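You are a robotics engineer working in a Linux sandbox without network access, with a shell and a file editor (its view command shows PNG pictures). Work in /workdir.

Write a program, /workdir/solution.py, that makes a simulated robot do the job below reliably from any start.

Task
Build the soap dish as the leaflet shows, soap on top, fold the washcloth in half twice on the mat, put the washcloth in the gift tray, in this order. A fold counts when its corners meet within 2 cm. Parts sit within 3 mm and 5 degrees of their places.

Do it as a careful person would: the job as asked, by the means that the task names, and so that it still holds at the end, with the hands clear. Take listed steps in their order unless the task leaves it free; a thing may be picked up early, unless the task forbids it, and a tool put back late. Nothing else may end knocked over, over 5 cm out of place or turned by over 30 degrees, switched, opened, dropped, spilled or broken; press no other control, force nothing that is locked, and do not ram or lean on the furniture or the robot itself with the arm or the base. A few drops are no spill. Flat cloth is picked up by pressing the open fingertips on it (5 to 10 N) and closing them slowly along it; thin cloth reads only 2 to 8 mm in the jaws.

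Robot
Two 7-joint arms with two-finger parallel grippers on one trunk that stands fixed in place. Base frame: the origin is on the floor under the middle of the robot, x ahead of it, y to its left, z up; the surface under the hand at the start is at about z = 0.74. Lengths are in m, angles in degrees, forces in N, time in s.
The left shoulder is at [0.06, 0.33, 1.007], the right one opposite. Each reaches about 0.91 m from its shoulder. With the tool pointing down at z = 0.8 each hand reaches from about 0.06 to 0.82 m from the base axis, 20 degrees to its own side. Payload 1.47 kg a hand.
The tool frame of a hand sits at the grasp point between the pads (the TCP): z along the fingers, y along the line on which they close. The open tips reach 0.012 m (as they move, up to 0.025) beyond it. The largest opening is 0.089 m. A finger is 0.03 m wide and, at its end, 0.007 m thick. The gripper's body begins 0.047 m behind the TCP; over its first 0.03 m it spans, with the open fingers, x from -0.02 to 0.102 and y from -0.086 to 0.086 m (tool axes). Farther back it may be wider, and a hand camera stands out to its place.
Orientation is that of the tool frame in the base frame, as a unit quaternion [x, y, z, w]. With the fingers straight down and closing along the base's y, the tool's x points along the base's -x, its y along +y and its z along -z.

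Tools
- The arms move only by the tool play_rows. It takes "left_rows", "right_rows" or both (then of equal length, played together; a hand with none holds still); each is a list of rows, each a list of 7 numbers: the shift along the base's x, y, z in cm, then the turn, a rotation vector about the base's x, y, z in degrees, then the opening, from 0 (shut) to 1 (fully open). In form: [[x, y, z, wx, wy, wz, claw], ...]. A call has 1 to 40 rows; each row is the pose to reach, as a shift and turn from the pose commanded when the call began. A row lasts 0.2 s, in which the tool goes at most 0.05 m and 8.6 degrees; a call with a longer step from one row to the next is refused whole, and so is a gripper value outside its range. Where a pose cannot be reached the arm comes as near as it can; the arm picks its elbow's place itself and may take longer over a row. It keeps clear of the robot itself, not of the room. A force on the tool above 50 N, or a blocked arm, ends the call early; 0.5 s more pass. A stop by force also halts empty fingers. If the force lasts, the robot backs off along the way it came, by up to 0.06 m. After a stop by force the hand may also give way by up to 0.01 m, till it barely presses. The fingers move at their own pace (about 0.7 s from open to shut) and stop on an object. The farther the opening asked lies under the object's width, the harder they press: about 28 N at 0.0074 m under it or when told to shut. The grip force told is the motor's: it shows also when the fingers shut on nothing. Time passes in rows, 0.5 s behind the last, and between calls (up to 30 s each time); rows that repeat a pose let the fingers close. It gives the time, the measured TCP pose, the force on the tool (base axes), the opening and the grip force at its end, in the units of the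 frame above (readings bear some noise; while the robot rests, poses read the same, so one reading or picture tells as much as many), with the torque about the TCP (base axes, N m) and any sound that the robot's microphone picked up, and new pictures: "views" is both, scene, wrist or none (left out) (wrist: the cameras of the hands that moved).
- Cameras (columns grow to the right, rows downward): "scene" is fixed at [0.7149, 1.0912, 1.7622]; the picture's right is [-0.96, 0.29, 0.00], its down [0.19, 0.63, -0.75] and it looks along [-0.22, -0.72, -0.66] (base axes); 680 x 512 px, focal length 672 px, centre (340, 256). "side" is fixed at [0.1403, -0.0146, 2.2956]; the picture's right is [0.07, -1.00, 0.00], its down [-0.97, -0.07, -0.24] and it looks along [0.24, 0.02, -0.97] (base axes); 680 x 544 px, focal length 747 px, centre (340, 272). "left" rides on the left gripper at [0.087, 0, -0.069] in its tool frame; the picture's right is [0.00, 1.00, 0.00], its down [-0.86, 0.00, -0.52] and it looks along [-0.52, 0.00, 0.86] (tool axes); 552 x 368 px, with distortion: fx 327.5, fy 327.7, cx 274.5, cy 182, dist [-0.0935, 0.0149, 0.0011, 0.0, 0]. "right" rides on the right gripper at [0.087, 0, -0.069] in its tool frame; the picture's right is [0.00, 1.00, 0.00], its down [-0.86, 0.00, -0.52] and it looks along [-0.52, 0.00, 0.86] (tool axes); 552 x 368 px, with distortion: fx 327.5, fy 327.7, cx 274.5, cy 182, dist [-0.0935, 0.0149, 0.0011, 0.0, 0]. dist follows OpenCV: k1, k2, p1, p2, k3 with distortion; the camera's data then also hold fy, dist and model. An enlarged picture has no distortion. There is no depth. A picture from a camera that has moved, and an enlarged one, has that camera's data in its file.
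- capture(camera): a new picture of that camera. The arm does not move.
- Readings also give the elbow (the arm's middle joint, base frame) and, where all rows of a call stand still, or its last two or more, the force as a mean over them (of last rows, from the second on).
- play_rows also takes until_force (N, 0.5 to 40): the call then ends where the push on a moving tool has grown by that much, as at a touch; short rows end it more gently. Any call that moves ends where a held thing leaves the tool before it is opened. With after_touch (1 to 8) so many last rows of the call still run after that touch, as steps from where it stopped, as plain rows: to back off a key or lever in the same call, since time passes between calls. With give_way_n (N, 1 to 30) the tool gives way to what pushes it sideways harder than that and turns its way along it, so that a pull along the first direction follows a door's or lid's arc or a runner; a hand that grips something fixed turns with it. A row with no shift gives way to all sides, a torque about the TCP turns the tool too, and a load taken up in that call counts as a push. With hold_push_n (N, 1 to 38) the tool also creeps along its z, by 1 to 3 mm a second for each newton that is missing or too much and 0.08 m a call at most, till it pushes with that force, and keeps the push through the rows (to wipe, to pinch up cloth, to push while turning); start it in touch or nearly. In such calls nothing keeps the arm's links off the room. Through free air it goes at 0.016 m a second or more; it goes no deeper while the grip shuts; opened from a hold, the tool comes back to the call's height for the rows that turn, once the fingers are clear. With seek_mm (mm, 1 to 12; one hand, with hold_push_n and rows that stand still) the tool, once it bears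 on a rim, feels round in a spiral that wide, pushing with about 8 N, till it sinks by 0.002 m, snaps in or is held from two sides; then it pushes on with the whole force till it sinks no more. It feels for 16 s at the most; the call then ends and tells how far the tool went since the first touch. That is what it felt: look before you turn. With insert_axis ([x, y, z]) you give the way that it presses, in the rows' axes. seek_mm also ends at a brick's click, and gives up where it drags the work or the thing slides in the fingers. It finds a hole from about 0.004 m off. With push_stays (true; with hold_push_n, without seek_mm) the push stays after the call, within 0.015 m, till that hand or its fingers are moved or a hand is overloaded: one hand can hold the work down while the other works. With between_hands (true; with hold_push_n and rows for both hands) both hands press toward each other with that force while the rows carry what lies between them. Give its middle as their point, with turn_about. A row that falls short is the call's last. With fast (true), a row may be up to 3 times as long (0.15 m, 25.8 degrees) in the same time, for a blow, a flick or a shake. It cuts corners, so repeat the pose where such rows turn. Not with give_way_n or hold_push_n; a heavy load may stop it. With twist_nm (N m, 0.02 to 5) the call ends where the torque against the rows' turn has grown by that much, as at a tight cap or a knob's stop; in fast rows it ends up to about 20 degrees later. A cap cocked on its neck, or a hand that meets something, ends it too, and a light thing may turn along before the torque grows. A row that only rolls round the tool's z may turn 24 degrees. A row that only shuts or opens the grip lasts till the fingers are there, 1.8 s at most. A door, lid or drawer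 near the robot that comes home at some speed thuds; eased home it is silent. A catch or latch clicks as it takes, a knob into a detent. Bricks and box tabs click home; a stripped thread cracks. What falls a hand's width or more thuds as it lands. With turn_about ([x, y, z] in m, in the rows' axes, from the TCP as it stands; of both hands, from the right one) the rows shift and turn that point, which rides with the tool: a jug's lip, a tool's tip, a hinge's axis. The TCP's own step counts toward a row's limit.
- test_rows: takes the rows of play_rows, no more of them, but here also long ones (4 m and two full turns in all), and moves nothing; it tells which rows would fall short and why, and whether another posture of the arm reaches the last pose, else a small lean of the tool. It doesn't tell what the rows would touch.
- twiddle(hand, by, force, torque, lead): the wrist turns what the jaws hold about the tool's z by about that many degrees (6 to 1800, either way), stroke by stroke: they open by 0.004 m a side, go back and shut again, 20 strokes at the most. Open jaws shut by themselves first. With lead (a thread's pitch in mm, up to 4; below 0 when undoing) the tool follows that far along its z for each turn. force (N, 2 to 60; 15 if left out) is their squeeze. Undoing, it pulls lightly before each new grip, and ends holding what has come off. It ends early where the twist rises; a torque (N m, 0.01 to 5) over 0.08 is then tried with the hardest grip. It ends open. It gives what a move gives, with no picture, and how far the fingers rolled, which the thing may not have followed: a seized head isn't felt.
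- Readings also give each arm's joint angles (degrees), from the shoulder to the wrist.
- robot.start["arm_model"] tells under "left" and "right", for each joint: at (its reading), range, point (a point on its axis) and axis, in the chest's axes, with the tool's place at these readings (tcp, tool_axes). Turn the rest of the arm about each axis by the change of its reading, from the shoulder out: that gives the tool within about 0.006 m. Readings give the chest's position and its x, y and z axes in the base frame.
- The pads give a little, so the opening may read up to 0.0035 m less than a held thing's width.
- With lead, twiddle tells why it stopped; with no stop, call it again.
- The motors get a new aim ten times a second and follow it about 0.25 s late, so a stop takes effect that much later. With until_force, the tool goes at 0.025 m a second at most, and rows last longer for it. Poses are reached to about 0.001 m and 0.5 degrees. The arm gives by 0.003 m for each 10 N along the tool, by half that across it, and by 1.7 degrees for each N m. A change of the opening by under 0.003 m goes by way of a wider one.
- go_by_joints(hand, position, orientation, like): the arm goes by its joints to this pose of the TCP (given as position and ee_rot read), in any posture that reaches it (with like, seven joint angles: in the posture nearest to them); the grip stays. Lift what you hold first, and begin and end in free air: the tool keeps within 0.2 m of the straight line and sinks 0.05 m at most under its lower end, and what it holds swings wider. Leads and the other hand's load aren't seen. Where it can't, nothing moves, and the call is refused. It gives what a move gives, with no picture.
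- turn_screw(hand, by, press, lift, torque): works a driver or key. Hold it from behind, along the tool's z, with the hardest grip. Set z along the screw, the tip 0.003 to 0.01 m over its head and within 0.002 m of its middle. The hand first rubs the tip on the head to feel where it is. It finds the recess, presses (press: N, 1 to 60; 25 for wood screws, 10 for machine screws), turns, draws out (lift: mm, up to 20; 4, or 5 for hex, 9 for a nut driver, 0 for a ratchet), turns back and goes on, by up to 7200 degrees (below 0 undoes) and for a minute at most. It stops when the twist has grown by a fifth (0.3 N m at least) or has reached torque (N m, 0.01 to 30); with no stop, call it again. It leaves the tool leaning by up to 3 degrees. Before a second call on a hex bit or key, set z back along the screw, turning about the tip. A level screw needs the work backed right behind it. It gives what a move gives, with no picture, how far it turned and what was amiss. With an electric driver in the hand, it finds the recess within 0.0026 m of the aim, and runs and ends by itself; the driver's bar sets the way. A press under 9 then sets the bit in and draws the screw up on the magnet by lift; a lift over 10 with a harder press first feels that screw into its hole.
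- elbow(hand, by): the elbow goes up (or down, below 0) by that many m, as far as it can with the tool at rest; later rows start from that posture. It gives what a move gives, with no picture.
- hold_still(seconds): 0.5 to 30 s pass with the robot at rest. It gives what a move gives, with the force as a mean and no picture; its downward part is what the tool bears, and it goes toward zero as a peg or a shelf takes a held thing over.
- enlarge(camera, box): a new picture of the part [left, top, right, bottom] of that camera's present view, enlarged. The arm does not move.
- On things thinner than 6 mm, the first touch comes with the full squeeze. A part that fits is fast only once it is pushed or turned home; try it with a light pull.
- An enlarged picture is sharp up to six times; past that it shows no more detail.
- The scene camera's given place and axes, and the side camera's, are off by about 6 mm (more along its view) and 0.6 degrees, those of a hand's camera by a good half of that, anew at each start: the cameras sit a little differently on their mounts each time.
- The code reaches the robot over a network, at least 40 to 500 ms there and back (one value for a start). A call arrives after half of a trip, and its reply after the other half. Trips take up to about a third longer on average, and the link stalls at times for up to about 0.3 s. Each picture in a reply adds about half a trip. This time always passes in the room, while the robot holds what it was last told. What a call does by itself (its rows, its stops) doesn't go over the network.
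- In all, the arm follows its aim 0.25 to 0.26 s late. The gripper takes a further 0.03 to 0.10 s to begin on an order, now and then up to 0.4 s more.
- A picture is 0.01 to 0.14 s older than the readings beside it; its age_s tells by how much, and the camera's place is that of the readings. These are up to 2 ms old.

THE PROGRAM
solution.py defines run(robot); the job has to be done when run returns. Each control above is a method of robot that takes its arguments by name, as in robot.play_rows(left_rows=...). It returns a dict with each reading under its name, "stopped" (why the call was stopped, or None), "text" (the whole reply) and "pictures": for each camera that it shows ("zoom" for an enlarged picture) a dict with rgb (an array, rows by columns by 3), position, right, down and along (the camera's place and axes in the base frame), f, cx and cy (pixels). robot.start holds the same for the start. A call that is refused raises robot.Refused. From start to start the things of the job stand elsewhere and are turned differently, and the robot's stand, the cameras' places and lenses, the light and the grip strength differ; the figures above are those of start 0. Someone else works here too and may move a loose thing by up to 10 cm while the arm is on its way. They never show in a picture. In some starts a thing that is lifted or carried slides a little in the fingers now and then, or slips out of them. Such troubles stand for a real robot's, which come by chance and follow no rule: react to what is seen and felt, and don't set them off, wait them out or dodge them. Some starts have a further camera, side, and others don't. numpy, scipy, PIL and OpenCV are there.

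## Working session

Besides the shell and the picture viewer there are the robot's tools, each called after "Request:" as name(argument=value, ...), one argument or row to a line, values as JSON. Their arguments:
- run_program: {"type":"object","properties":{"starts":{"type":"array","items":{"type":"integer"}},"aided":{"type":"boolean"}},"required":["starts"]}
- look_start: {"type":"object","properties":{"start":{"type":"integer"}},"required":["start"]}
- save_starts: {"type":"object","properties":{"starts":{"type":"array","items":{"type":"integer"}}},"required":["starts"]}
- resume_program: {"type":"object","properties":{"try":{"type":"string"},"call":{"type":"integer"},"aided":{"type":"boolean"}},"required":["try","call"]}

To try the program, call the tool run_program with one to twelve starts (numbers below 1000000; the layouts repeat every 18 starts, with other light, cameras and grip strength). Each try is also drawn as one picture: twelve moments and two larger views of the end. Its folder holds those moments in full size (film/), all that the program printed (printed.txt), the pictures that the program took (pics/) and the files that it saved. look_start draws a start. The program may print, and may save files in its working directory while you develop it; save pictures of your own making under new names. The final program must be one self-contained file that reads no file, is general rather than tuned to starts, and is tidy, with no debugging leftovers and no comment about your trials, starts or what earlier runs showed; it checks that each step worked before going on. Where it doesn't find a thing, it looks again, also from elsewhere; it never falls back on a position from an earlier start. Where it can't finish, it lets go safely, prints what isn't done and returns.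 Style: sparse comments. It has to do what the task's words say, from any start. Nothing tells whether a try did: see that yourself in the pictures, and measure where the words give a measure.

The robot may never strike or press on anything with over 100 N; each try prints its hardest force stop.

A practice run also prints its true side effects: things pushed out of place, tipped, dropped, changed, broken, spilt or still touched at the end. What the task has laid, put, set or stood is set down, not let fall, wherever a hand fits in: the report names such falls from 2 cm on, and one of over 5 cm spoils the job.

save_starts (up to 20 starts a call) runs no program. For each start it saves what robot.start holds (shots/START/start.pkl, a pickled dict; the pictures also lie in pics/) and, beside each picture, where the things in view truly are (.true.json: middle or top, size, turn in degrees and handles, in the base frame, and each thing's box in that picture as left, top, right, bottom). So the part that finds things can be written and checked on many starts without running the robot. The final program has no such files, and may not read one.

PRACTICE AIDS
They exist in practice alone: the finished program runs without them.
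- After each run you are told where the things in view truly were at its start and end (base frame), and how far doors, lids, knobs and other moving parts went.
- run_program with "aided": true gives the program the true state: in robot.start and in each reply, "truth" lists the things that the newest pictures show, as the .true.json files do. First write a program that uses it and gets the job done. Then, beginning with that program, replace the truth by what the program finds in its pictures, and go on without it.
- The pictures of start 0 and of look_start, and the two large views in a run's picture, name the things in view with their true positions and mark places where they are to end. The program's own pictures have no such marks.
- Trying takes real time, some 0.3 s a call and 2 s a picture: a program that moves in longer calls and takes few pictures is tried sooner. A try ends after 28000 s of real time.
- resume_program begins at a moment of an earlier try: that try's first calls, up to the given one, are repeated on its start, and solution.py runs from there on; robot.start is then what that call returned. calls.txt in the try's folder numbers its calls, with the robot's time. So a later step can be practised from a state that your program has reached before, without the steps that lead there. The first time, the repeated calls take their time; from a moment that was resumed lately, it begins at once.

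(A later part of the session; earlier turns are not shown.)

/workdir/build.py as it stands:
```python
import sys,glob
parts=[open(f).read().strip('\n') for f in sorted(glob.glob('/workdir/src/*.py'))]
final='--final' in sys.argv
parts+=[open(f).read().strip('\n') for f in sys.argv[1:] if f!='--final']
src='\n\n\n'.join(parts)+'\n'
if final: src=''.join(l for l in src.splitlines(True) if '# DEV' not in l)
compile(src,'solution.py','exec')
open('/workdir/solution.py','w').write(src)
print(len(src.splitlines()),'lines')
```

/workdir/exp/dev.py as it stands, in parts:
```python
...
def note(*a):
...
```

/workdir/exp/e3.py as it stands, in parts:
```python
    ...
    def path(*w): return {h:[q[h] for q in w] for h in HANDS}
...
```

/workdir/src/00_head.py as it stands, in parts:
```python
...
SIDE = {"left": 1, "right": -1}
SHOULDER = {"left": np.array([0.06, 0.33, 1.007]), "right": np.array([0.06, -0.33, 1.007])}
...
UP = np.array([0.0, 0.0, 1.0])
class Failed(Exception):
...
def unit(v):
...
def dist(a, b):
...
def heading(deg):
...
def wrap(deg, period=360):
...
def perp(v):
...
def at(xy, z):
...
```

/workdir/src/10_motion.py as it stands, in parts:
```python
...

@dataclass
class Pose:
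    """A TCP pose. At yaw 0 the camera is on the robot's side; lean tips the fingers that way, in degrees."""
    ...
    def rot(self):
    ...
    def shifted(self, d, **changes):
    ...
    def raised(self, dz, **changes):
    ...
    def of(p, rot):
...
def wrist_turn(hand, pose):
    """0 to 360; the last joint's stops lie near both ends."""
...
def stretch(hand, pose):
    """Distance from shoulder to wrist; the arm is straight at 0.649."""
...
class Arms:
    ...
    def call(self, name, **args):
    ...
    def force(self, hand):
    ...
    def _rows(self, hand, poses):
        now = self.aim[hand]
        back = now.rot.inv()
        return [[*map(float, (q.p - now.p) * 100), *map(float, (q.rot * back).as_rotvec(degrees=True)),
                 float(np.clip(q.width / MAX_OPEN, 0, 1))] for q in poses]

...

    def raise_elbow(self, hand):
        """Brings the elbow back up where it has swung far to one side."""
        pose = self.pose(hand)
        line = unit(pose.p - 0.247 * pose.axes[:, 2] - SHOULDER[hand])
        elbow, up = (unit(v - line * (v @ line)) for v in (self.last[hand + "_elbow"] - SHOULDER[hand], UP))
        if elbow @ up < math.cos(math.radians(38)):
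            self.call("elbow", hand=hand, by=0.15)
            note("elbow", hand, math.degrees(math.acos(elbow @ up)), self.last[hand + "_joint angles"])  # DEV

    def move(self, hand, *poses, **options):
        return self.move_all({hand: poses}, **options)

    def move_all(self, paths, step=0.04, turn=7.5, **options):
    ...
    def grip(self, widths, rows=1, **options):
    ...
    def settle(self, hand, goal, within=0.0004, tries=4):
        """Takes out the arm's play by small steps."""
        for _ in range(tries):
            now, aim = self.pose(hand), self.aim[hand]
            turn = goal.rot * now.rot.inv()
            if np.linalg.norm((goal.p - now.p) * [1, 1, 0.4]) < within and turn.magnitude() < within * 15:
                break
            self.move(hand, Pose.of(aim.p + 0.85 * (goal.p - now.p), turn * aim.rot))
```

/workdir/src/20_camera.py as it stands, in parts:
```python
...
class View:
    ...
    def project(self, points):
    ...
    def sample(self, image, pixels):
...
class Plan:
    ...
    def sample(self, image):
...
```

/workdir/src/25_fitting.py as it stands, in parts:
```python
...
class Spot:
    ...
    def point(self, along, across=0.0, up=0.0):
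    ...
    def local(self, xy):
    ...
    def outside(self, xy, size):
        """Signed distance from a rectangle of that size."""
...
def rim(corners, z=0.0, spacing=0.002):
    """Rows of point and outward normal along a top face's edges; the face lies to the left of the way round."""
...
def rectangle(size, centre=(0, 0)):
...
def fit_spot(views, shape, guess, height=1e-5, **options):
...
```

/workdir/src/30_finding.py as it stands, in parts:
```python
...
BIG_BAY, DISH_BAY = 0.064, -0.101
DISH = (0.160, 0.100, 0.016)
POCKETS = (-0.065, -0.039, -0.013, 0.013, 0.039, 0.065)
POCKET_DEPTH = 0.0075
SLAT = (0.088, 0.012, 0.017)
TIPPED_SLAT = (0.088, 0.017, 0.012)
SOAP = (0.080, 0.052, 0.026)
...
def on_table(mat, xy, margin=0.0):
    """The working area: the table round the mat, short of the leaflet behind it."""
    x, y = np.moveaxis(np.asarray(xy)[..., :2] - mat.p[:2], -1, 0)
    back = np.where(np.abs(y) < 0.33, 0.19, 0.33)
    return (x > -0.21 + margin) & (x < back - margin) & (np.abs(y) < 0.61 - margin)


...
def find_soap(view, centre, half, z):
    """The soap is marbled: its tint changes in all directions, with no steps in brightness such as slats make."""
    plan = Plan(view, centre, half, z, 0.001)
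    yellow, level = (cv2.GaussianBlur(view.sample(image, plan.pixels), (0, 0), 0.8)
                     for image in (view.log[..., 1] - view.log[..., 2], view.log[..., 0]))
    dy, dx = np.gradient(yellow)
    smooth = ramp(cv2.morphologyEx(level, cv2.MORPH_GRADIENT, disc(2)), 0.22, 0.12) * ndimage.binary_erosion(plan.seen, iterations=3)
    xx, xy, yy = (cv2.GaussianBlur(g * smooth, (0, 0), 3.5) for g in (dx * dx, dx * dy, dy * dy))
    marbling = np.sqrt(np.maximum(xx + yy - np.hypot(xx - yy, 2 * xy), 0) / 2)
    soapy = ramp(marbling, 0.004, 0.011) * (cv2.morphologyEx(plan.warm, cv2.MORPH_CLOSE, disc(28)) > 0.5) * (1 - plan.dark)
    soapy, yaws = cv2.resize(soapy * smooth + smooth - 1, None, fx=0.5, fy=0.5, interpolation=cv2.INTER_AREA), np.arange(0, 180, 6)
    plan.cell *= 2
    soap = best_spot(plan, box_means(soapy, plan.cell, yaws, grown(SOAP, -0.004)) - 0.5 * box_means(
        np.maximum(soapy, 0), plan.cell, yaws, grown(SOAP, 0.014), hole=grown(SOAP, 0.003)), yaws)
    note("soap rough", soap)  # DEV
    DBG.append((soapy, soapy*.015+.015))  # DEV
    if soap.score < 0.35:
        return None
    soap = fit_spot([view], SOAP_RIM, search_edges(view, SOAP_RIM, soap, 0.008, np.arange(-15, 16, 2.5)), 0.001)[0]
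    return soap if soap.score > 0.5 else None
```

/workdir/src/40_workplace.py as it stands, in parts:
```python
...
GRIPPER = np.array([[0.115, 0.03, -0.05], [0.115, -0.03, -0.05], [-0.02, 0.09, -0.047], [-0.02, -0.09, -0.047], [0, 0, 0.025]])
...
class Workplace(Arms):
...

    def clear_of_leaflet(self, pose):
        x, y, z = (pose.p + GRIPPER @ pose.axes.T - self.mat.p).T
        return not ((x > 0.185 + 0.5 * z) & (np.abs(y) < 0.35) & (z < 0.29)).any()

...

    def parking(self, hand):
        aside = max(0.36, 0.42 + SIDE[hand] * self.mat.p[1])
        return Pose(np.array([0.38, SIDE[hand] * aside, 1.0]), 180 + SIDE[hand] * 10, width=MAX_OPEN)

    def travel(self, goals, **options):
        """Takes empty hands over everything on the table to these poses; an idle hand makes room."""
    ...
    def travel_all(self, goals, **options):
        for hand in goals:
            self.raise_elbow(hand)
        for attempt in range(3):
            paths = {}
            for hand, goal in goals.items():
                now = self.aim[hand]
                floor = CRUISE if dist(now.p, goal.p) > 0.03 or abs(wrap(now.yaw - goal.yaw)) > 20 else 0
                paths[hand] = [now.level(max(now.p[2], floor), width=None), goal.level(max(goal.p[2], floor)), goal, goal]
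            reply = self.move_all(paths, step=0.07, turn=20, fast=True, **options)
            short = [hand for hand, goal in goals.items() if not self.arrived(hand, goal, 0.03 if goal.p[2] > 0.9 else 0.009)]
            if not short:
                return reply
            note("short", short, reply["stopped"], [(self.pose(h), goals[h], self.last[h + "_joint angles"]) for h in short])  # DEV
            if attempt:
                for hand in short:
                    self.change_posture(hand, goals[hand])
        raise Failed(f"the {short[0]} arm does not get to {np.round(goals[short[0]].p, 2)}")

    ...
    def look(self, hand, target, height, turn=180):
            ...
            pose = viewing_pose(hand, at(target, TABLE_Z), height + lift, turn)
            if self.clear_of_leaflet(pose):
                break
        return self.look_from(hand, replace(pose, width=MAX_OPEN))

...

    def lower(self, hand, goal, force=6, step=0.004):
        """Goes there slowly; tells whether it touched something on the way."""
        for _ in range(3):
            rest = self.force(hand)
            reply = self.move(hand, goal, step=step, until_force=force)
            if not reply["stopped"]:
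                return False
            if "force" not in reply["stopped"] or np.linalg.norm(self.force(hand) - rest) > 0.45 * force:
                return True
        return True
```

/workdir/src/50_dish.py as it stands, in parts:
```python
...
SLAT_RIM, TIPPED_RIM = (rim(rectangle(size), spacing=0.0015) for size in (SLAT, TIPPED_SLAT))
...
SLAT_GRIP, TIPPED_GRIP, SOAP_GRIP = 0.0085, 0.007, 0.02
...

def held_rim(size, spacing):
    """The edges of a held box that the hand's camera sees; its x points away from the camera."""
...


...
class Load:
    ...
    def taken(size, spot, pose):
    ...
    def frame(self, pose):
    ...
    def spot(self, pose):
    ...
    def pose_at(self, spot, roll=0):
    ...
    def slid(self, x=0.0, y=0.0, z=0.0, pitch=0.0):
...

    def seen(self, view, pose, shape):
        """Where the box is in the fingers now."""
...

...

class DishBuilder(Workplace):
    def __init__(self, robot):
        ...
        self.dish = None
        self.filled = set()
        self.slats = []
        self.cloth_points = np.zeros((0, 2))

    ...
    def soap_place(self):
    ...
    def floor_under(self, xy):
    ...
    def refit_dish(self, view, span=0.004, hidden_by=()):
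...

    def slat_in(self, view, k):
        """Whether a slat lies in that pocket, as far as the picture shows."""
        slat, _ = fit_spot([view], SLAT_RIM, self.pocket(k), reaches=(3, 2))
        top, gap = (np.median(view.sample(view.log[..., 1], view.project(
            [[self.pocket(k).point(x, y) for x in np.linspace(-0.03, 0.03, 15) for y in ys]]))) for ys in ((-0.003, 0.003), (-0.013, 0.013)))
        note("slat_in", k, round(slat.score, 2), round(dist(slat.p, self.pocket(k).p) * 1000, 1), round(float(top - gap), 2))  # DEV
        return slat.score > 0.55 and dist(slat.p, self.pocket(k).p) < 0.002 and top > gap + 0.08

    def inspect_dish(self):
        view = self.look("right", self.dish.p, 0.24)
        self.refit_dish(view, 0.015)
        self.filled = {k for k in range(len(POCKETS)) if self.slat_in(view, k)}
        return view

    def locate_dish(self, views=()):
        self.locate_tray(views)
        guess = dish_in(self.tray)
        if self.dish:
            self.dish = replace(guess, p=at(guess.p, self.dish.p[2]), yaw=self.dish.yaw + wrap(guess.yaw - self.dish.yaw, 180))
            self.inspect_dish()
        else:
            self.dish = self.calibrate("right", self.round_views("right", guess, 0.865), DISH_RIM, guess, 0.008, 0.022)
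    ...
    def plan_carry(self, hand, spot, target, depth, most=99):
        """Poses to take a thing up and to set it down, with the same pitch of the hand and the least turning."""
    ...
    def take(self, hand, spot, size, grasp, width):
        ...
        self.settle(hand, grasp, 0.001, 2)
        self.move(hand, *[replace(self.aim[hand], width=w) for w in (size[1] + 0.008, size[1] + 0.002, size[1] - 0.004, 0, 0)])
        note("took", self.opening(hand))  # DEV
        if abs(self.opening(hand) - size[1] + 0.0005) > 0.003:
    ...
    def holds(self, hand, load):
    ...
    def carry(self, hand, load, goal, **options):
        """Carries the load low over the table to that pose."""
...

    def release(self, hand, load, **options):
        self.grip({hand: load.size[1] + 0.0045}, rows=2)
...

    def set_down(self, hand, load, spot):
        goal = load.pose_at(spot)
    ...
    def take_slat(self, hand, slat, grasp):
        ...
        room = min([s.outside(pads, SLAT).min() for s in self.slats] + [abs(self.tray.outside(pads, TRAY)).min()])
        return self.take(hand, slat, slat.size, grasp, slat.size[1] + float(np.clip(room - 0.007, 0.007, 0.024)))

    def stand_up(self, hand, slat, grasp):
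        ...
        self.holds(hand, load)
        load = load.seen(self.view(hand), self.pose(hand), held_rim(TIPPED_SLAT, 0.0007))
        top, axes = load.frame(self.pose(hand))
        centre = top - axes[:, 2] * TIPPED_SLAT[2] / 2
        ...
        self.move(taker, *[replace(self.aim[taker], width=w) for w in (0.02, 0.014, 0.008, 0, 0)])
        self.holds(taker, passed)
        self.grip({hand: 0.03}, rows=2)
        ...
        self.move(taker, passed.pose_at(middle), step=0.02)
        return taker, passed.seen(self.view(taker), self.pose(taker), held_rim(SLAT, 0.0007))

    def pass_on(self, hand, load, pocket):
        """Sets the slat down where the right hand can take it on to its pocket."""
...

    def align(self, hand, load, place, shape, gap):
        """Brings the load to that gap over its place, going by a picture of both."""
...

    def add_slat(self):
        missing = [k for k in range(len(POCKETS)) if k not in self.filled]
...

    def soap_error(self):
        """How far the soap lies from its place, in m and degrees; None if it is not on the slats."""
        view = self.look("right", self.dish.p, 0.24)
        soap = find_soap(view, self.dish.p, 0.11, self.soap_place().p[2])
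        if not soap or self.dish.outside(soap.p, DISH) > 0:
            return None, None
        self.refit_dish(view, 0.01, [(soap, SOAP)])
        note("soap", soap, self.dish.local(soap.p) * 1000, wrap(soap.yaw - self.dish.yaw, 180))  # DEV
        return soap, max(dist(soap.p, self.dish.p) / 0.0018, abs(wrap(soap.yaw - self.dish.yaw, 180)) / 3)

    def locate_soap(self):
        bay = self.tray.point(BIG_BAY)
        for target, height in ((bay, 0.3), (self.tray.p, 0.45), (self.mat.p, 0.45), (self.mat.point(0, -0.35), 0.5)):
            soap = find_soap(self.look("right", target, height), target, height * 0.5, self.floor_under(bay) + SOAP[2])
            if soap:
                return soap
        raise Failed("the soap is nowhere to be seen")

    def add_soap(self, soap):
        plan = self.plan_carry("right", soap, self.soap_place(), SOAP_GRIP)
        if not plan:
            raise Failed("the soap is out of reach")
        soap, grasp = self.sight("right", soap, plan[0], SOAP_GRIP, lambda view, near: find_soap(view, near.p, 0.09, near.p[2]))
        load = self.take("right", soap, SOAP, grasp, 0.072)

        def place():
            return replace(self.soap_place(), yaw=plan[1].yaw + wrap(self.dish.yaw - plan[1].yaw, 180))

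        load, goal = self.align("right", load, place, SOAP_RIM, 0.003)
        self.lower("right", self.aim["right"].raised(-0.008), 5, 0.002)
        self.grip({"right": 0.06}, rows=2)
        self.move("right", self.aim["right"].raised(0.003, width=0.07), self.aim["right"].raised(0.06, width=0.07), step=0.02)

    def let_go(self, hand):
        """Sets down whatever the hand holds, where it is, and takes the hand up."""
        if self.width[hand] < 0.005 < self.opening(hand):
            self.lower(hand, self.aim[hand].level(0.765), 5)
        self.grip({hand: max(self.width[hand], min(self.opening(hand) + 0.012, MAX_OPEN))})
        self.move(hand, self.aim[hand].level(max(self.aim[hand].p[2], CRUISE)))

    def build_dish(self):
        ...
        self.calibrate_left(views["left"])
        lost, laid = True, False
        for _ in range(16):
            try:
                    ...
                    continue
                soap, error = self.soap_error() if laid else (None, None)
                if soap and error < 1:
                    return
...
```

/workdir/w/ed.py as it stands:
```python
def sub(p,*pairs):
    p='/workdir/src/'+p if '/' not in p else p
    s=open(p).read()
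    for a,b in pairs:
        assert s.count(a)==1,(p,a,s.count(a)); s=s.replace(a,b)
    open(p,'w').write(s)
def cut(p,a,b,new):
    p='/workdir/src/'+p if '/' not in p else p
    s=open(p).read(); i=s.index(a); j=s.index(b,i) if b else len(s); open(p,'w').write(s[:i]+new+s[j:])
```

View /workdir/w/a.png

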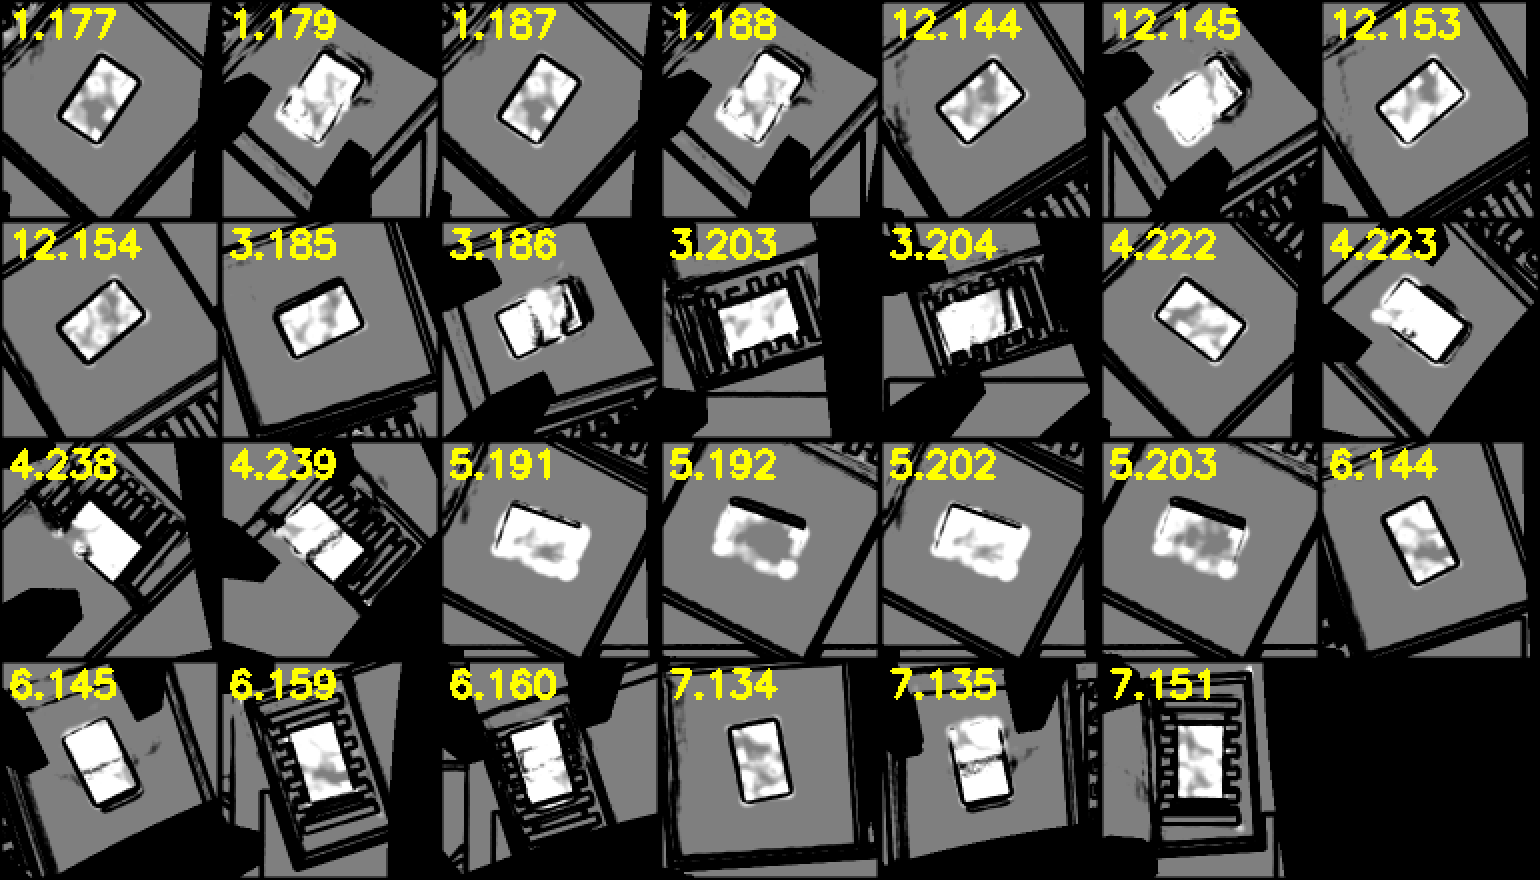

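```bash
cd /workdir && cat > w/e.py <<'EOF'
exec(open('w/ed.py').read())
sub('30_finding.py',("    DBG.append((soapy, soapy*.015+.015))  # DEV\n",""),
 ("(np.abs(y) < 0.61 - margin)","(y < 0.61 - margin) & (y > -0.54 + margin)"))
cut('10_motion.py','    def raise_elbow','    def move(self','''    def raise_elbow(self, hand):
        """Brings the elbow back up where it has swung to one side, sooner if that is outward."""
        pose = self.pose(hand)
        line = unit(pose.p - 0.247 * pose.axes[:, 2] - SHOULDER[hand])
        elbow, up = (unit(v - line * (v @ line)) for v in (self.last[hand + "_elbow"] - SHOULDER[hand], UP))
        outward = -SIDE[hand] * math.degrees(math.atan2(np.cross(up, elbow) @ line, elbow @ up))
        if not -25 < outward < 14:
            self.call("elbow", hand=hand, by=0.15)
            note("elbow", hand, outward, self.last[hand + "_joint angles"])  # DEV

''')
sub('10_motion.py',('''            self.move(hand, Pose.of(aim.p + 0.85 * (goal.p - now.p), turn * aim.rot))
''','''            self.close_in(hand, goal)

    def close_in(self, hand, goal, **options):
        now, aim = self.pose(hand), self.aim[hand]
        return self.move(hand, Pose.of(aim.p + 0.85 * (goal.p - now.p), goal.rot * now.rot.inv() * aim.rot), **options)
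'''),('''            now, aim = self.pose(hand), self.aim[hand]
            turn = goal.rot * now.rot.inv()
            if np.linalg.norm((goal.p - now.p) * [1, 1, 0.4]) < within and turn.magnitude() < within * 15:
''','''            now = self.pose(hand)
            if np.linalg.norm((goal.p - now.p) * [1, 1, 0.4]) < within and (goal.rot * now.rot.inv()).magnitude() < within * 15:
'''))
cut('40_workplace.py','    def clear_of_leaflet','    def parking','''    def has_room(self, pose):
        """Whether the hand keeps clear of the leaflet behind the mat and the shelf by the table's right corner."""
        x, y, z = (pose.p + GRIPPER @ pose.axes.T - self.mat.p).T
        leaflet = (x > 0.185 + 0.5 * z) & (np.abs(y) < 0.35) & (z < 0.29)
        return not (leaflet | (x < -0.24) & (y < -0.54)).any()

    def feasible(self, hand, pose):
        return (stretch(hand, pose) < 0.636 and 22 < wrist_turn(hand, pose) < 338
                and SIDE[hand] * pose.p[1] > -0.3 and self.has_room(pose))

''')
sub('40_workplace.py',("self.clear_of_leaflet(pose):\n                break","self.has_room(pose):\n                break"),
('''        for hand in goals:
            self.raise_elbow(hand)
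        for attempt in range(3):
            paths = {}
            for hand, goal in goals.items():
''','''        for attempt in range(3):
            paths = {}
            for hand, goal in goals.items():
                self.raise_elbow(hand)
'''),
('''            if attempt:
                for hand in short:
''','''            if reply["stopped"] and "left the tool" not in reply["stopped"]:
                self.move_all({hand: path[:1] for hand, path in paths.items()})
                break
            if attempt:
                for hand in short:
'''),
('''        raise Failed(f"the {short[0]} arm''','''        raise Failed(f"the {short[0]} arm'''))
cut('40_workplace.py','    def lower',None,'''    def lower(self, hand, goal, force=6, step=0.004):
        """Goes there slowly; tells whether it touched something on the way."""
        for _ in range(4):
            start, rest = self.pose(hand).p, self.force(hand)
            reply = self.move(hand, goal, step=step, until_force=force)
            if not reply["stopped"]:
                return False
            if ("force" not in reply["stopped"] or np.linalg.norm(self.force(hand) - rest) > 0.45 * force
                    or np.linalg.norm(self.pose(hand).p - start) < 0.0007):
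                break
        return True
''')
cut('50_dish.py','def held_rim','@dataclass','''def held_ends(size):
    """The edges of a held box that the hand's camera sees: near top, near foot, far top."""
    edges = rim(rectangle(size), spacing=0.001)
    near, far = (edges[(edges[:, 3] * side > 0.5) & (np.abs(edges[:, 1]) < size[1] / 2 - 0.002)] for side in (-1, 1))
    return near, near * [1, 1, 1, -1, 1, 1] - [0, 0, size[2], 0, 0, 0], far


''')
cut('50_dish.py','    def seen(self','class DishBuilder','''    def seen(self, view, pose, xs, zs, pitches, ends=3):
        """The likeliest of these slides in the fingers, going by the box's ends in the picture."""
        slides = np.array(list(itertools.product(xs, zs, pitches)))
        merit = -0.06 * np.linalg.norm(slides / [0.001, 0.001, 1.0], axis=1)
        turns = Rotation.from_euler("y", slides[:, 2:], degrees=True).as_matrix()
        origin, axes = self.frame(pose)
        for edge in held_ends(self.size)[:ends]:
            points = origin + (np.einsum("nij,mj->nmi", turns, edge[:, :3]) + slides[:, None, [0, 0, 1]] * [1, 0, 1]) @ axes.T
            pixels = view.project(points)
            below, above = (view.sample(view.log, pixels + [0, step]) for step in (1, -1))
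            merit += np.sqrt(np.minimum(np.linalg.norm(np.median(below - above, axis=1), axis=-1) / 0.3, 2))
        x, z, pitch = slides[merit.argmax()]
        note("held", ends, round(x * 1000, 1), round(z * 1000, 1), pitch, round(merit.max(), 2), "prior", self.p * 1000)  # DEV
        return self.slid(x, 0, z, pitch)

    def as_taken(self, view, pose):
        return self.seen(view, pose, np.linspace(-0.005, 0.005, 41), (0, 0.001, 0.002, 0.003), range(-5, 6))

    def sunk(self, view, pose):
        return self.seen(view, pose, (0,), np.linspace(-0.007, 0.002, 19), (0,), ends=2)


''')
cut('50_dish.py','    def slat_in','    def locate_dish','''    def slat_in(self, view, k):
        """Whether a slat lies in that pocket, as far as the picture shows."""
        pocket = self.pocket(k)
        slat, _ = fit_spot([view], SLAT_RIM, pocket, reaches=(3, 2))
        top, gap = (np.median(view.sample(view.log[..., 1], view.project(
            [[pocket.point(x, y) for x in np.linspace(-0.03, 0.03, 15) for y in ys]]))) for ys in ((-0.003, 0.003), (-0.013, 0.013)))
        off = max(dist(slat.point(x), pocket.point(x)) for x in (-0.044, 0.044))
        note("slat_in", k, round(slat.score, 2), round(off * 1000, 1), round(float(top - gap), 2))  # DEV
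        return slat.score > 0.55 and off < 0.002 and top > gap + 0.08

    def inspect_dish(self):
        """Looks from both ends of the dish, so that a slat that sits too high shows."""
        self.filled &= set()
        seen = []
        for end in (0.06, -0.06):
            view = self.look("right", self.dish.point(end), 0.24)
            self.refit_dish(view, 0.015)
            seen.append({k for k in range(len(POCKETS)) if self.slat_in(view, k)})
        self.filled = seen[0] & seen[1]

'''.replace("        self.filled &= set()\n",""))
sub('50_dish.py',
('''        self.move(hand, *[replace(self.aim[hand], width=w) for w in (size[1] + 0.008, size[1] + 0.002, size[1] - 0.004, 0, 0)])
''','''        self.move(hand, *[replace(self.aim[hand], width=w) for w in (size[1] + 0.008, size[1] + 0.002, size[1] - 0.004, 0, 0)], views="wrist")
'''),
('''        return self.take(hand, slat, slat.size, grasp, slat.size[1] + float(np.clip(room - 0.007, 0.007, 0.024)))
''','''        load = self.take(hand, slat, slat.size, grasp, slat.size[1] + float(np.clip(room - 0.007, 0.007, 0.024)))
        return load.as_taken(self.view(hand, self.last), self.pose(hand))
'''),
('''        now = self.aim[hand]
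        way =''','''        self.raise_elbow(hand)
        now = self.aim[hand]
        way ='''),
('''        load = load.seen(self.view(hand), self.pose(hand), held_rim(TIPPED_SLAT, 0.0007))
''',''),
('''taker, passed.seen(self.view(taker), self.pose(taker), held_rim(SLAT, 0.0007))''','taker, passed'))
cut('50_dish.py','    def release','    def set_down','''    def release(self, hand, load):
        self.grip({hand: load.size[1] + 0.0055}, rows=2)
        self.move(hand, self.aim[hand].raised(0.05), step=0.015)

''')
cut('50_dish.py','    def align','    def add_slat','''    def probe(self, hand, goal):
        """Lowers the slat toward its seat; gives how high it stops and how far along the slat it bears."""
        for gap in (0.0045, 0.003, 0.0018):
            self.close_in(hand, goal.raised(POCKET_DEPTH + gap))
        rest, twist = self.force(hand), np.array(self.last[hand + "_ft_torque"])
        self.lower(hand, self.aim[hand].raised(-POCKET_DEPTH - 0.005), 4, 0.0012)
        self.move(hand, *[self.aim[hand].raised(-0.0015)] * 3)
        push, twist = (self.force(hand) - rest)[2], self.last[hand + "_ft_torque"] - twist
        note("probe", np.round((self.pose(hand).p - goal.p) * 1000, 1), self.force(hand) - rest, twist)  # DEV
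        return self.pose(hand).p[2] - goal.p[2], perp(twist) @ heading(goal.yaw) / max(push, 3)

    def seat(self, k, taken, yaw):
        hand, nudge = "right", 0.0

        def place():
            return replace(self.pocket(k), yaw=yaw + wrap(self.pocket(k).yaw - yaw, 180))

        load = taken
        for aside in (0, 0, 0.0006, -0.0006, 0):
            view = self.view(hand, self.carry(hand, load, load.pose_at(place()).raised(POCKET_DEPTH + 0.008), views="wrist"))
            load = taken.sunk(view, self.pose(hand))
            self.refit_dish(view, hidden_by=[(load.spot(self.pose(hand)), load.size)])
            goal = load.slid(nudge, aside).pose_at(place())
            height, lever = self.probe(hand, goal)
            self.holds(hand, load)
            if height < 0.0025:
                break
            nudge += 0.0007 * np.sign(lever) * (abs(lever) > 0.015)
        else:
            self.slats.append(self.pass_on(hand, load, self.pocket(k)))
            return
        self.release(hand, load)
        aside = at(heading(self.dish.yaw) * -0.06 * np.sign(POCKETS[k]), 0.035)
        self.filled.add(k)
        view = self.view(hand, self.move(hand, *[self.aim[hand].shifted(aside, width=0.07)] * 2, views="wrist"))
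        self.refit_dish(view)
        if not self.slat_in(view, k):
            raise Failed("a slat does not sit in its pocket")

''')
cut('50_dish.py','    def soap_error','    def let_go','''    def soap_error(self):
        """The soap on the slats, and how far it lies from its place, where 1 is too far."""
        view = self.look("right", self.dish.p, 0.24)
        soap = find_soap(view, self.dish.p, 0.11, self.soap_place().p[2])
        if not soap or self.dish.outside(soap.p, DISH) > 0:
            return None, None
        self.refit_dish(view, 0.01, [(soap, SOAP)])
        note("soap", soap, self.dish.local(soap.p) * 1000, wrap(soap.yaw - self.dish.yaw, 180))  # DEV
        return soap, max(dist(soap.p, self.dish.p) / 0.0018, abs(wrap(soap.yaw - self.dish.yaw, 180)) / 3)

    def locate_soap(self):
        for target in (self.tray.point(BIG_BAY), self.tray.p, *(self.mat.point(x, y) for y in (-0.4, -0.2, 0) for x in (-0.1, 0.1))):
            for _ in range(3):
                soap = find_soap(self.look("right", target, 0.25), target, 0.15, self.floor_under(target) + SOAP[2])
                if not soap:
                    break
                if dist(soap.p, target) < 0.025:
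                    return soap
                target = soap.p
        raise Failed("the soap is nowhere to be seen")

    def add_soap(self, soap):
        hand, plan = "right", self.plan_carry("right", soap, self.soap_place(), SOAP_GRIP)
        if not plan:
            raise Failed("the soap is out of reach")
        self.travel({hand: plan[0].raised(0.065, width=0.072)})
        load = self.take(hand, soap, SOAP, plan[0], 0.072)

        def goal():
            return load.pose_at(replace(self.soap_place(), yaw=plan[1].yaw + wrap(self.dish.yaw - plan[1].yaw, 180)))

        view = self.view(hand, self.carry(hand, load, goal().raised(0.012), views="wrist"))
        self.refit_dish(view, hidden_by=[(load.spot(self.pose(hand)), load.size)])
        for gap in (0.008, 0.006):
            self.close_in(hand, goal().raised(gap))
        self.lower(hand, self.aim[hand].raised(-0.011), 4, 0.002)
        self.grip({hand: 0.06}, rows=2)
        self.move(hand, self.aim[hand].raised(0.003, width=0.07), self.aim[hand].raised(0.06, width=0.07), step=0.02)

''')
sub('50_dish.py',('''                soap, error = self.soap_error() if laid else (None, None)
''','''                if not laid:
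                    self.inspect_dish()
                    if len(self.filled) < len(POCKETS):
                        continue
                soap, error = self.soap_error() if laid else (None, None)
'''),('''            self.inspect_dish()
        else:''','''            if not self.covered:
                self.inspect_dish()
        else:'''),("        self.filled = set()\n","        self.filled = set()\n        self.covered = False\n"),
("        lost, laid = True, False\n","        lost = True\n"),("if not laid:","if not self.covered:"),("if laid else","if self.covered else"),("laid = True","self.covered = True"))
EOF
python3 w/e.py && python3 build.py exp/dev.py exp/d1.py
```

```text
1293 lines
```

Request:
run_program(
  starts=[2,3,4,5,8,9,11,14],
  aided=true,
)

```text
start 2: the program ran to its end; ended at 745 s after 355 calls; force stops 0; side effects: none; picture: runs/029_start2/film.png
truly, at the start (base frame, m): slat middle [0.511, 0.125, 0.75], turned 133.0 degrees; slat middle [0.521, 0.418, 0.748], turned 93.0 degrees; slat middle [0.445, 0.423, 0.748], turned 177.0 degrees; slat middle [0.546, -0.077, 0.75], turned 88.0 degrees; slat middle [0.41, 0.087, 0.75], turned 124.0 degrees; slat middle [0.669, -0.067, 0.75], turned 178.0 degrees; orange soap middle [0.467, -0.383, 0.757], turned -94.0 degrees; washcloth middle [0.618, 0.338, 0.759], its own corners [[0.63, 0.34, 0.743], [0.686, 0.237, 0.743], [0.498, 0.367, 0.743], [0.647, 0.488, 0.744]], 37% lying open; mat top [0.562, -0.04, 0.742], turned 90.0 degrees; gift tray inside top [0.467, -0.383, 0.744], turned 94.0 degrees; gift tray middle [0.531, -0.379, 0.752], turned -86.0 degrees; soap dish middle [0.632, -0.372, 0.752], turned -86.0 degrees
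truly, at the end (base frame, m): slat middle [0.631, -0.364, 0.761], turned 93.0 degrees; slat middle [0.626, -0.312, 0.765], turned -87.0 degrees; slat middle [0.63, -0.338, 0.761], turned -87.0 degrees; slat middle [0.636, -0.442, 0.761], turned 93.0 degrees; slat middle [0.634, -0.39, 0.761], turned 93.0 degrees; slat middle [0.635, -0.416, 0.761], turned 93.0 degrees; orange soap middle [0.467, -0.383, 0.757], turned -94.0 degrees; washcloth middle [0.576, -0.187, 0.757], its own corners [[0.53, -0.01, 0.745], [0.622, -0.081, 0.745], [0.58, -0.312, 0.779], [0.451, -0.272, 0.759]], 46% lying open; mat top [0.562, -0.04, 0.742], turned 90.0 degrees; gift tray inside top [0.467, -0.383, 0.744], turned 94.0 degrees; gift tray middle [0.531, -0.379, 0.752], turned -86.0 degrees; soap dish middle [0.632, -0.377, 0.752], turned -87.0 degrees

start 3: the program ran to its end; ended at 1252 s after 665 calls; force stops 0; side effects: none; picture: runs/029_start3/film.png
truly, at the start (base frame, m): slat middle [0.627, 0.439, 0.748], turned 64.0 degrees; slat middle [0.562, 0.363, 0.748], turned -126.0 degrees; slat middle [0.773, -0.042, 0.75], turned -89.0 degrees; slat middle [0.473, -0.013, 0.75], turned -16.0 degrees; slat middle [0.513, 0.186, 0.748], turned -63.0 degrees; slat middle [0.658, -0.179, 0.75], turned -57.0 degrees; orange soap middle [0.608, -0.532, 0.757], turned -25.0 degrees; washcloth middle [0.76, 0.27, 0.759], its own corners [[0.769, 0.268, 0.742], [0.789, 0.147, 0.743], [0.661, 0.332, 0.743], [0.835, 0.406, 0.744]], 38% lying open; mat top [0.662, -0.09, 0.742], turned 90.0 degrees; gift tray inside top [0.608, -0.532, 0.744], turned 163.0 degrees; soap dish middle [0.655, -0.374, 0.752], turned -17.0 degrees
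truly, at the end (base frame, m): slat middle [0.553, -0.189, 0.75], turned -90.0 degrees; slat middle [0.554, 0.01, 0.75], turned -90.0 degrees; slat middle [0.76, -0.399, 0.766], turned 163.0 degrees; slat middle [0.722, -0.386, 0.761], turned -17.0 degrees; slat middle [0.551, -0.09, 0.75], turned 0.0 degrees; slat middle [0.746, -0.393, 0.761], turned -18.0 degrees; orange soap middle [0.62, -0.532, 0.757], turned -26.0 degrees; washcloth middle [0.76, 0.27, 0.759], its own corners [[0.769, 0.268, 0.742], [0.789, 0.147, 0.743], [0.661, 0.332, 0.743], [0.835, 0.406, 0.744]], 38% lying open; mat top [0.662, -0.09, 0.742], turned 90.0 degrees; gift tray inside top [0.62, -0.532, 0.744], turned 162.0 degrees; soap dish middle [0.684, -0.374, 0.752], turned -17.0 degrees; gift tray middle [0.639, -0.471, 0.752], turned -18.0 degrees; leaflet middle [0.971, -0.124, 0.873], turned -87.0 degrees

start 4: the program ran to its end; ended at 759 s after 483 calls; force stops 0; side effects: none; picture: runs/029_start4/film.png
truly, at the start (base frame, m): slat middle [0.553, 0.496, 0.748], turned 40.0 degrees; slat middle [0.441, 0.139, 0.75], turned -25.0 degrees; slat middle [0.474, 0.274, 0.748], turned 64.0 degrees; slat middle [0.612, 0.174, 0.75], turned -104.0 degrees; slat middle [0.469, 0.007, 0.75], turned 129.0 degrees; slat middle [0.464, 0.436, 0.748], turned -29.0 degrees; orange soap middle [0.52, -0.305, 0.758], turned -142.0 degrees; washcloth middle [0.608, 0.37, 0.759], its own corners [[0.618, 0.374, 0.743], [0.663, 0.256, 0.743], [0.494, 0.413, 0.743], [0.653, 0.512, 0.744]], 37% lying open; mat top [0.562, 0.01, 0.742], turned 90.0 degrees; gift tray inside top [0.52, -0.305, 0.745], turned 46.0 degrees; gift tray middle [0.566, -0.35, 0.753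], turned -134.0 degrees
truly, at the end (base frame, m): slat middle [0.665, -0.412, 0.771], turned -134.0 degrees; slat middle [0.638, -0.438, 0.762], turned -134.0 degrees; slat middle [0.655, -0.419, 0.762], turned -134.0 degrees; slat middle [0.62, -0.456, 0.762], turned 46.0 degrees; slat middle [0.602, -0.475, 0.762], turned 46.0 degrees; slat middle [0.675, -0.399, 0.764], turned 46.0 degrees; orange soap middle [0.524, -0.307, 0.758], turned -142.0 degrees; washcloth middle [0.604, 0.372, 0.757], its own corners [[0.618, 0.374, 0.743], [0.658, 0.25, 0.743], [0.488, 0.404, 0.743], [0.654, 0.514, 0.744]], 40% lying open; mat top [0.562, 0.01, 0.742], turned 90.0 degrees; gift tray inside top [0.524, -0.307, 0.745], turned 46.0 degrees; gift tray middle [0.57, -0.352, 0.753], turned -134.0 degrees; soap dish middle [0.647, -0.428, 0.752], turned -134.0 degrees

start 5: the program ran to its end; ended at 981 s after 549 calls; force stops 0; side effects: none; picture: runs/029_start5/film.png
truly, at the start (base frame, m): slat middle [0.549, 0.333, 0.748], turned -30.0 degrees; slat middle [0.603, 0.409, 0.748], turned 98.0 degrees; slat middle [0.59, 0.093, 0.75], turned 67.0 degrees; slat middle [0.697, 0.184, 0.748], turned -82.0 degrees; slat middle [0.7, 0.006, 0.75], turned -164.0 degrees; slat middle [0.589, -0.109, 0.75], turned 158.0 degrees; orange soap middle [0.666, -0.334, 0.758], turned -161.0 degrees; washcloth middle [0.805, 0.324, 0.757], its own corners [[0.824, 0.32, 0.743], [0.865, 0.211, 0.743], [0.677, 0.343, 0.743], [0.857, 0.486, 0.744]], 42% lying open; mat top [0.712, -0.04, 0.742], turned 90.0 degrees; gift tray inside top [0.666, -0.334, 0.745], turned 27.0 degrees
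truly, at the end (base frame, m): slat middle [0.822, -0.264, 0.763], turned 45.0 degrees; slat middle [0.747, -0.337, 0.762], turned 45.0 degrees; slat middle [0.784, -0.3, 0.763], turned 45.0 degrees; slat middle [0.767, -0.318, 0.763], turned -135.0 degrees; slat middle [0.73, -0.355, 0.762], turned -135.0 degrees; slat middle [0.803, -0.282, 0.763], turned 45.0 degrees; orange soap middle [0.775, -0.309, 0.784], turned -135.0 degrees; washcloth middle [0.805, 0.324, 0.757], its own corners [[0.824, 0.32, 0.743], [0.865, 0.211, 0.743], [0.677, 0.343, 0.743], [0.857, 0.486, 0.744]], 42% lying open; mat top [0.712, -0.04, 0.742], turned 90.0 degrees; gift tray inside top [0.648, -0.201, 0.746], turned 46.0 degrees; soap dish middle [0.776, -0.309, 0.753], turned -135.0 degrees; gift tray middle [0.694, -0.246, 0.754], turned -134.0 degrees; leaflet middle [1.044, -0.03, 0.873], turned -95.0 degrees

start 8: the program ran to its end; ended at 584 s after 305 calls; force stops 0; side effects: none; picture: runs/029_start8/film.png
truly, at the start (base frame, m): slat middle [0.38, 0.064, 0.75], turned 48.0 degrees; slat middle [0.432, 0.218, 0.748], turned -141.0 degrees; slat middle [0.419, -0.098, 0.75], turned 96.0 degrees; slat middle [0.402, 0.439, 0.748], turned 94.0 degrees; slat middle [0.592, 0.0, 0.75], turned -85.0 degrees; slat middle [0.395, 0.137, 0.75], turned 78.0 degrees; orange soap middle [0.542, -0.467, 0.757], turned 25.0 degrees; washcloth middle [0.58, 0.342, 0.76], its own corners [[0.583, 0.341, 0.743], [0.632, 0.234, 0.743], [0.465, 0.377, 0.743], [0.625, 0.48, 0.744]], 34% lying open; mat top [0.512, -0.04, 0.742], turned 90.0 degrees; gift tray inside top [0.542, -0.467, 0.744], turned -147.0 degrees; soap dish middle [0.452, -0.328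, 0.752], turned 33.0 degrees; gift tray middle [0.507, -0.413, 0.752], turned 33.0 degrees
truly, at the end (base frame, m): slat middle [0.434, -0.341, 0.761], turned 33.0 degrees; slat middle [0.478, -0.313, 0.761], turned -147.0 degrees; slat middle [0.391, -0.369, 0.761], turned 33.0 degrees; slat middle [0.5, -0.299, 0.761], turned 33.0 degrees; slat middle [0.412, -0.355, 0.761], turned -147.0 degrees; slat middle [0.456, -0.327, 0.761], turned 33.0 degrees; orange soap middle [0.542, -0.467, 0.757], turned 25.0 degrees; washcloth middle [0.58, 0.342, 0.76], its own corners [[0.583, 0.341, 0.743], [0.632, 0.234, 0.743], [0.465, 0.377, 0.743], [0.625, 0.48, 0.744]], 34% lying open; mat top [0.512, -0.04, 0.742], turned 90.0 degrees; gift tray inside top [0.542, -0.467, 0.744], turned -147.0 degrees; soap dish middle [0.445, -0.334, 0.752], turned 33.0 degrees; gift tray middle [0.508, -0.413, 0.752], turned 33.0 degrees

start 9: the program ran to its end; ended at 760 s after 353 calls; force stops 0; side effects: none; picture: runs/029_start9/film.png
truly, at the start (base frame, m): slat middle [0.438, 0.538, 0.748], turned -152.0 degrees; slat middle [0.557, 0.126, 0.75], turned 116.0 degrees; slat middle [0.393, 0.214, 0.75], turned -122.0 degrees; slat middle [0.506, 0.336, 0.748], turned 18.0 degrees; slat middle [0.41, 0.358, 0.748], turned -165.0 degrees; slat middle [0.569, 0.007, 0.75], turned -110.0 degrees; orange soap middle [0.6, -0.339, 0.758], turned 24.0 degrees; washcloth middle [0.66, 0.376, 0.759], its own corners [[0.662, 0.377, 0.742], [0.693, 0.263, 0.743], [0.569, 0.432, 0.743], [0.734, 0.499, 0.744]], 35% lying open; mat top [0.562, 0.06, 0.742], turned 90.0 degrees; gift tray inside top [0.6, -0.339, 0.745], turned -148.0 degrees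; soap dish middle [0.512, -0.2, 0.754], turned 32.0 degrees; gift tray middle [0.566, -0.285, 0.753], turned 32.0 degrees
truly, at the end (base frame, m): slat middle [0.464, -0.23, 0.763], turned -146.0 degrees; slat middle [0.55, -0.172, 0.763], turned 34.0 degrees; slat middle [0.507, -0.201, 0.763], turned -146.0 degrees; slat middle [0.529, -0.187, 0.763], turned 34.0 degrees; slat middle [0.485, -0.215, 0.763], turned -146.0 degrees; slat middle [0.572, -0.158, 0.763], turned -146.0 degrees; orange soap middle [0.601, -0.338, 0.758], turned 24.0 degrees; washcloth middle [0.66, 0.376, 0.759], its own corners [[0.662, 0.377, 0.742], [0.693, 0.263, 0.743], [0.569, 0.432, 0.743], [0.734, 0.499, 0.744]], 35% lying open; mat top [0.562, 0.06, 0.742], turned 90.0 degrees; gift tray inside top [0.601, -0.338, 0.745], turned -148.0 degrees; gift tray middle [0.567, -0.284, 0.753], turned 32.0 degrees; soap dish middle [0.518, -0.193, 0.754], turned 34.0 degrees

start 11: the program ran to its end; ended at 758 s after 370 calls; force stops 0; side effects: none; picture: runs/029_start11/film.png
truly, at the start (base frame, m): slat middle [0.558, -0.026, 0.75], turned 67.0 degrees; slat middle [0.646, 0.043, 0.748], turned -90.0 degrees; slat middle [0.657, -0.236, 0.75], turned 24.0 degrees; slat middle [0.564, 0.11, 0.748], turned -124.0 degrees; slat middle [0.568, -0.233, 0.75], turned -88.0 degrees; slat middle [0.779, -0.146, 0.75], turned 150.0 degrees; orange soap middle [0.61, -0.465, 0.757], turned 175.0 degrees; washcloth middle [0.68, 0.247, 0.761], its own corners [[0.685, 0.243, 0.742], [0.744, 0.148, 0.744], [0.57, 0.264, 0.743], [0.711, 0.385, 0.744]], 32% lying open; mat top [0.662, -0.14, 0.742], turned 90.0 degrees; gift tray inside top [0.61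, -0.465, 0.744], turned 3.0 degrees
truly, at the end (base frame, m): slat middle [0.649, -0.631, 0.761], turned 3.0 degrees; slat middle [0.622, -0.633, 0.761], turned -177.0 degrees; slat middle [0.7, -0.627, 0.761], turned 3.0 degrees; slat middle [0.597, -0.634, 0.761], turned -177.0 degrees; slat middle [0.675, -0.63, 0.761], turned -177.0 degrees; slat middle [0.571, -0.635, 0.761], turned 3.0 degrees; orange soap middle [0.612, -0.466, 0.757], turned 176.0 degrees; washcloth middle [0.68, 0.247, 0.761], its own corners [[0.685, 0.243, 0.742], [0.744, 0.148, 0.744], [0.57, 0.264, 0.743], [0.711, 0.385, 0.744]], 32% lying open; mat top [0.662, -0.14, 0.742], turned 90.0 degrees; gift tray inside top [0.612, -0.466, 0.744], turned 4.0 degrees; gift tray middle [0.616, -0.53, 0.752], turned -176.0 degrees; soap dish middle [0.635, -0.632, 0.752], turned -177.0 degrees

start 14: the program ran to its end; ended at 581 s after 286 calls; force stops 0; side effects: none; picture: runs/029_start14/film.png
truly, at the start (base frame, m): slat middle [0.428, 0.034, 0.748], turned 19.0 degrees; slat middle [0.404, 0.186, 0.748], turned 148.0 degrees; slat middle [0.597, -0.317, 0.75], turned 1.0 degrees; slat middle [0.324, -0.222, 0.75], turned -11.0 degrees; slat middle [0.46, -0.049, 0.748], turned 99.0 degrees; slat middle [0.354, -0.309, 0.75], turned -107.0 degrees; orange soap middle [0.428, -0.718, 0.757], turned -5.0 degrees; washcloth middle [0.601, 0.023, 0.759], its own corners [[0.616, 0.023, 0.743], [0.67, -0.079, 0.743], [0.486, 0.044, 0.743], [0.611, 0.181, 0.744]], 37% lying open; mat top [0.512, -0.29, 0.742], turned 90.0 degrees; gift tray inside top [0.428, -0.718, 0.744], turned -177.0 degrees; soap dish middle [0.418, -0.553, 0.752], turned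 3.0 degrees; gift tray middle [0.424, -0.654, 0.752], turned 3.0 degrees
truly, at the end (base frame, m): slat middle [0.381, -0.558, 0.761], turned 4.0 degrees; slat middle [0.355, -0.559, 0.761], turned 4.0 degrees; slat middle [0.458, -0.552, 0.761], turned 4.0 degrees; slat middle [0.432, -0.554, 0.761], turned 4.0 degrees; slat middle [0.407, -0.556, 0.761], turned 4.0 degrees; slat middle [0.484, -0.551, 0.761], turned -176.0 degrees; orange soap middle [0.429, -0.718, 0.757], turned -5.0 degrees; washcloth middle [0.601, 0.023, 0.759], its own corners [[0.616, 0.023, 0.743], [0.67, -0.079, 0.743], [0.486, 0.044, 0.743], [0.611, 0.181, 0.744]], 37% lying open; mat top [0.512, -0.29, 0.742], turned 90.0 degrees; gift tray inside top [0.429, -0.718, 0.744], turned -177.0 degrees; soap dish middle [0.42, -0.555, 0.752], turned 4.0 degrees; gift tray middle [0.425, -0.654, 0.752], turned 3.0 degrees
```

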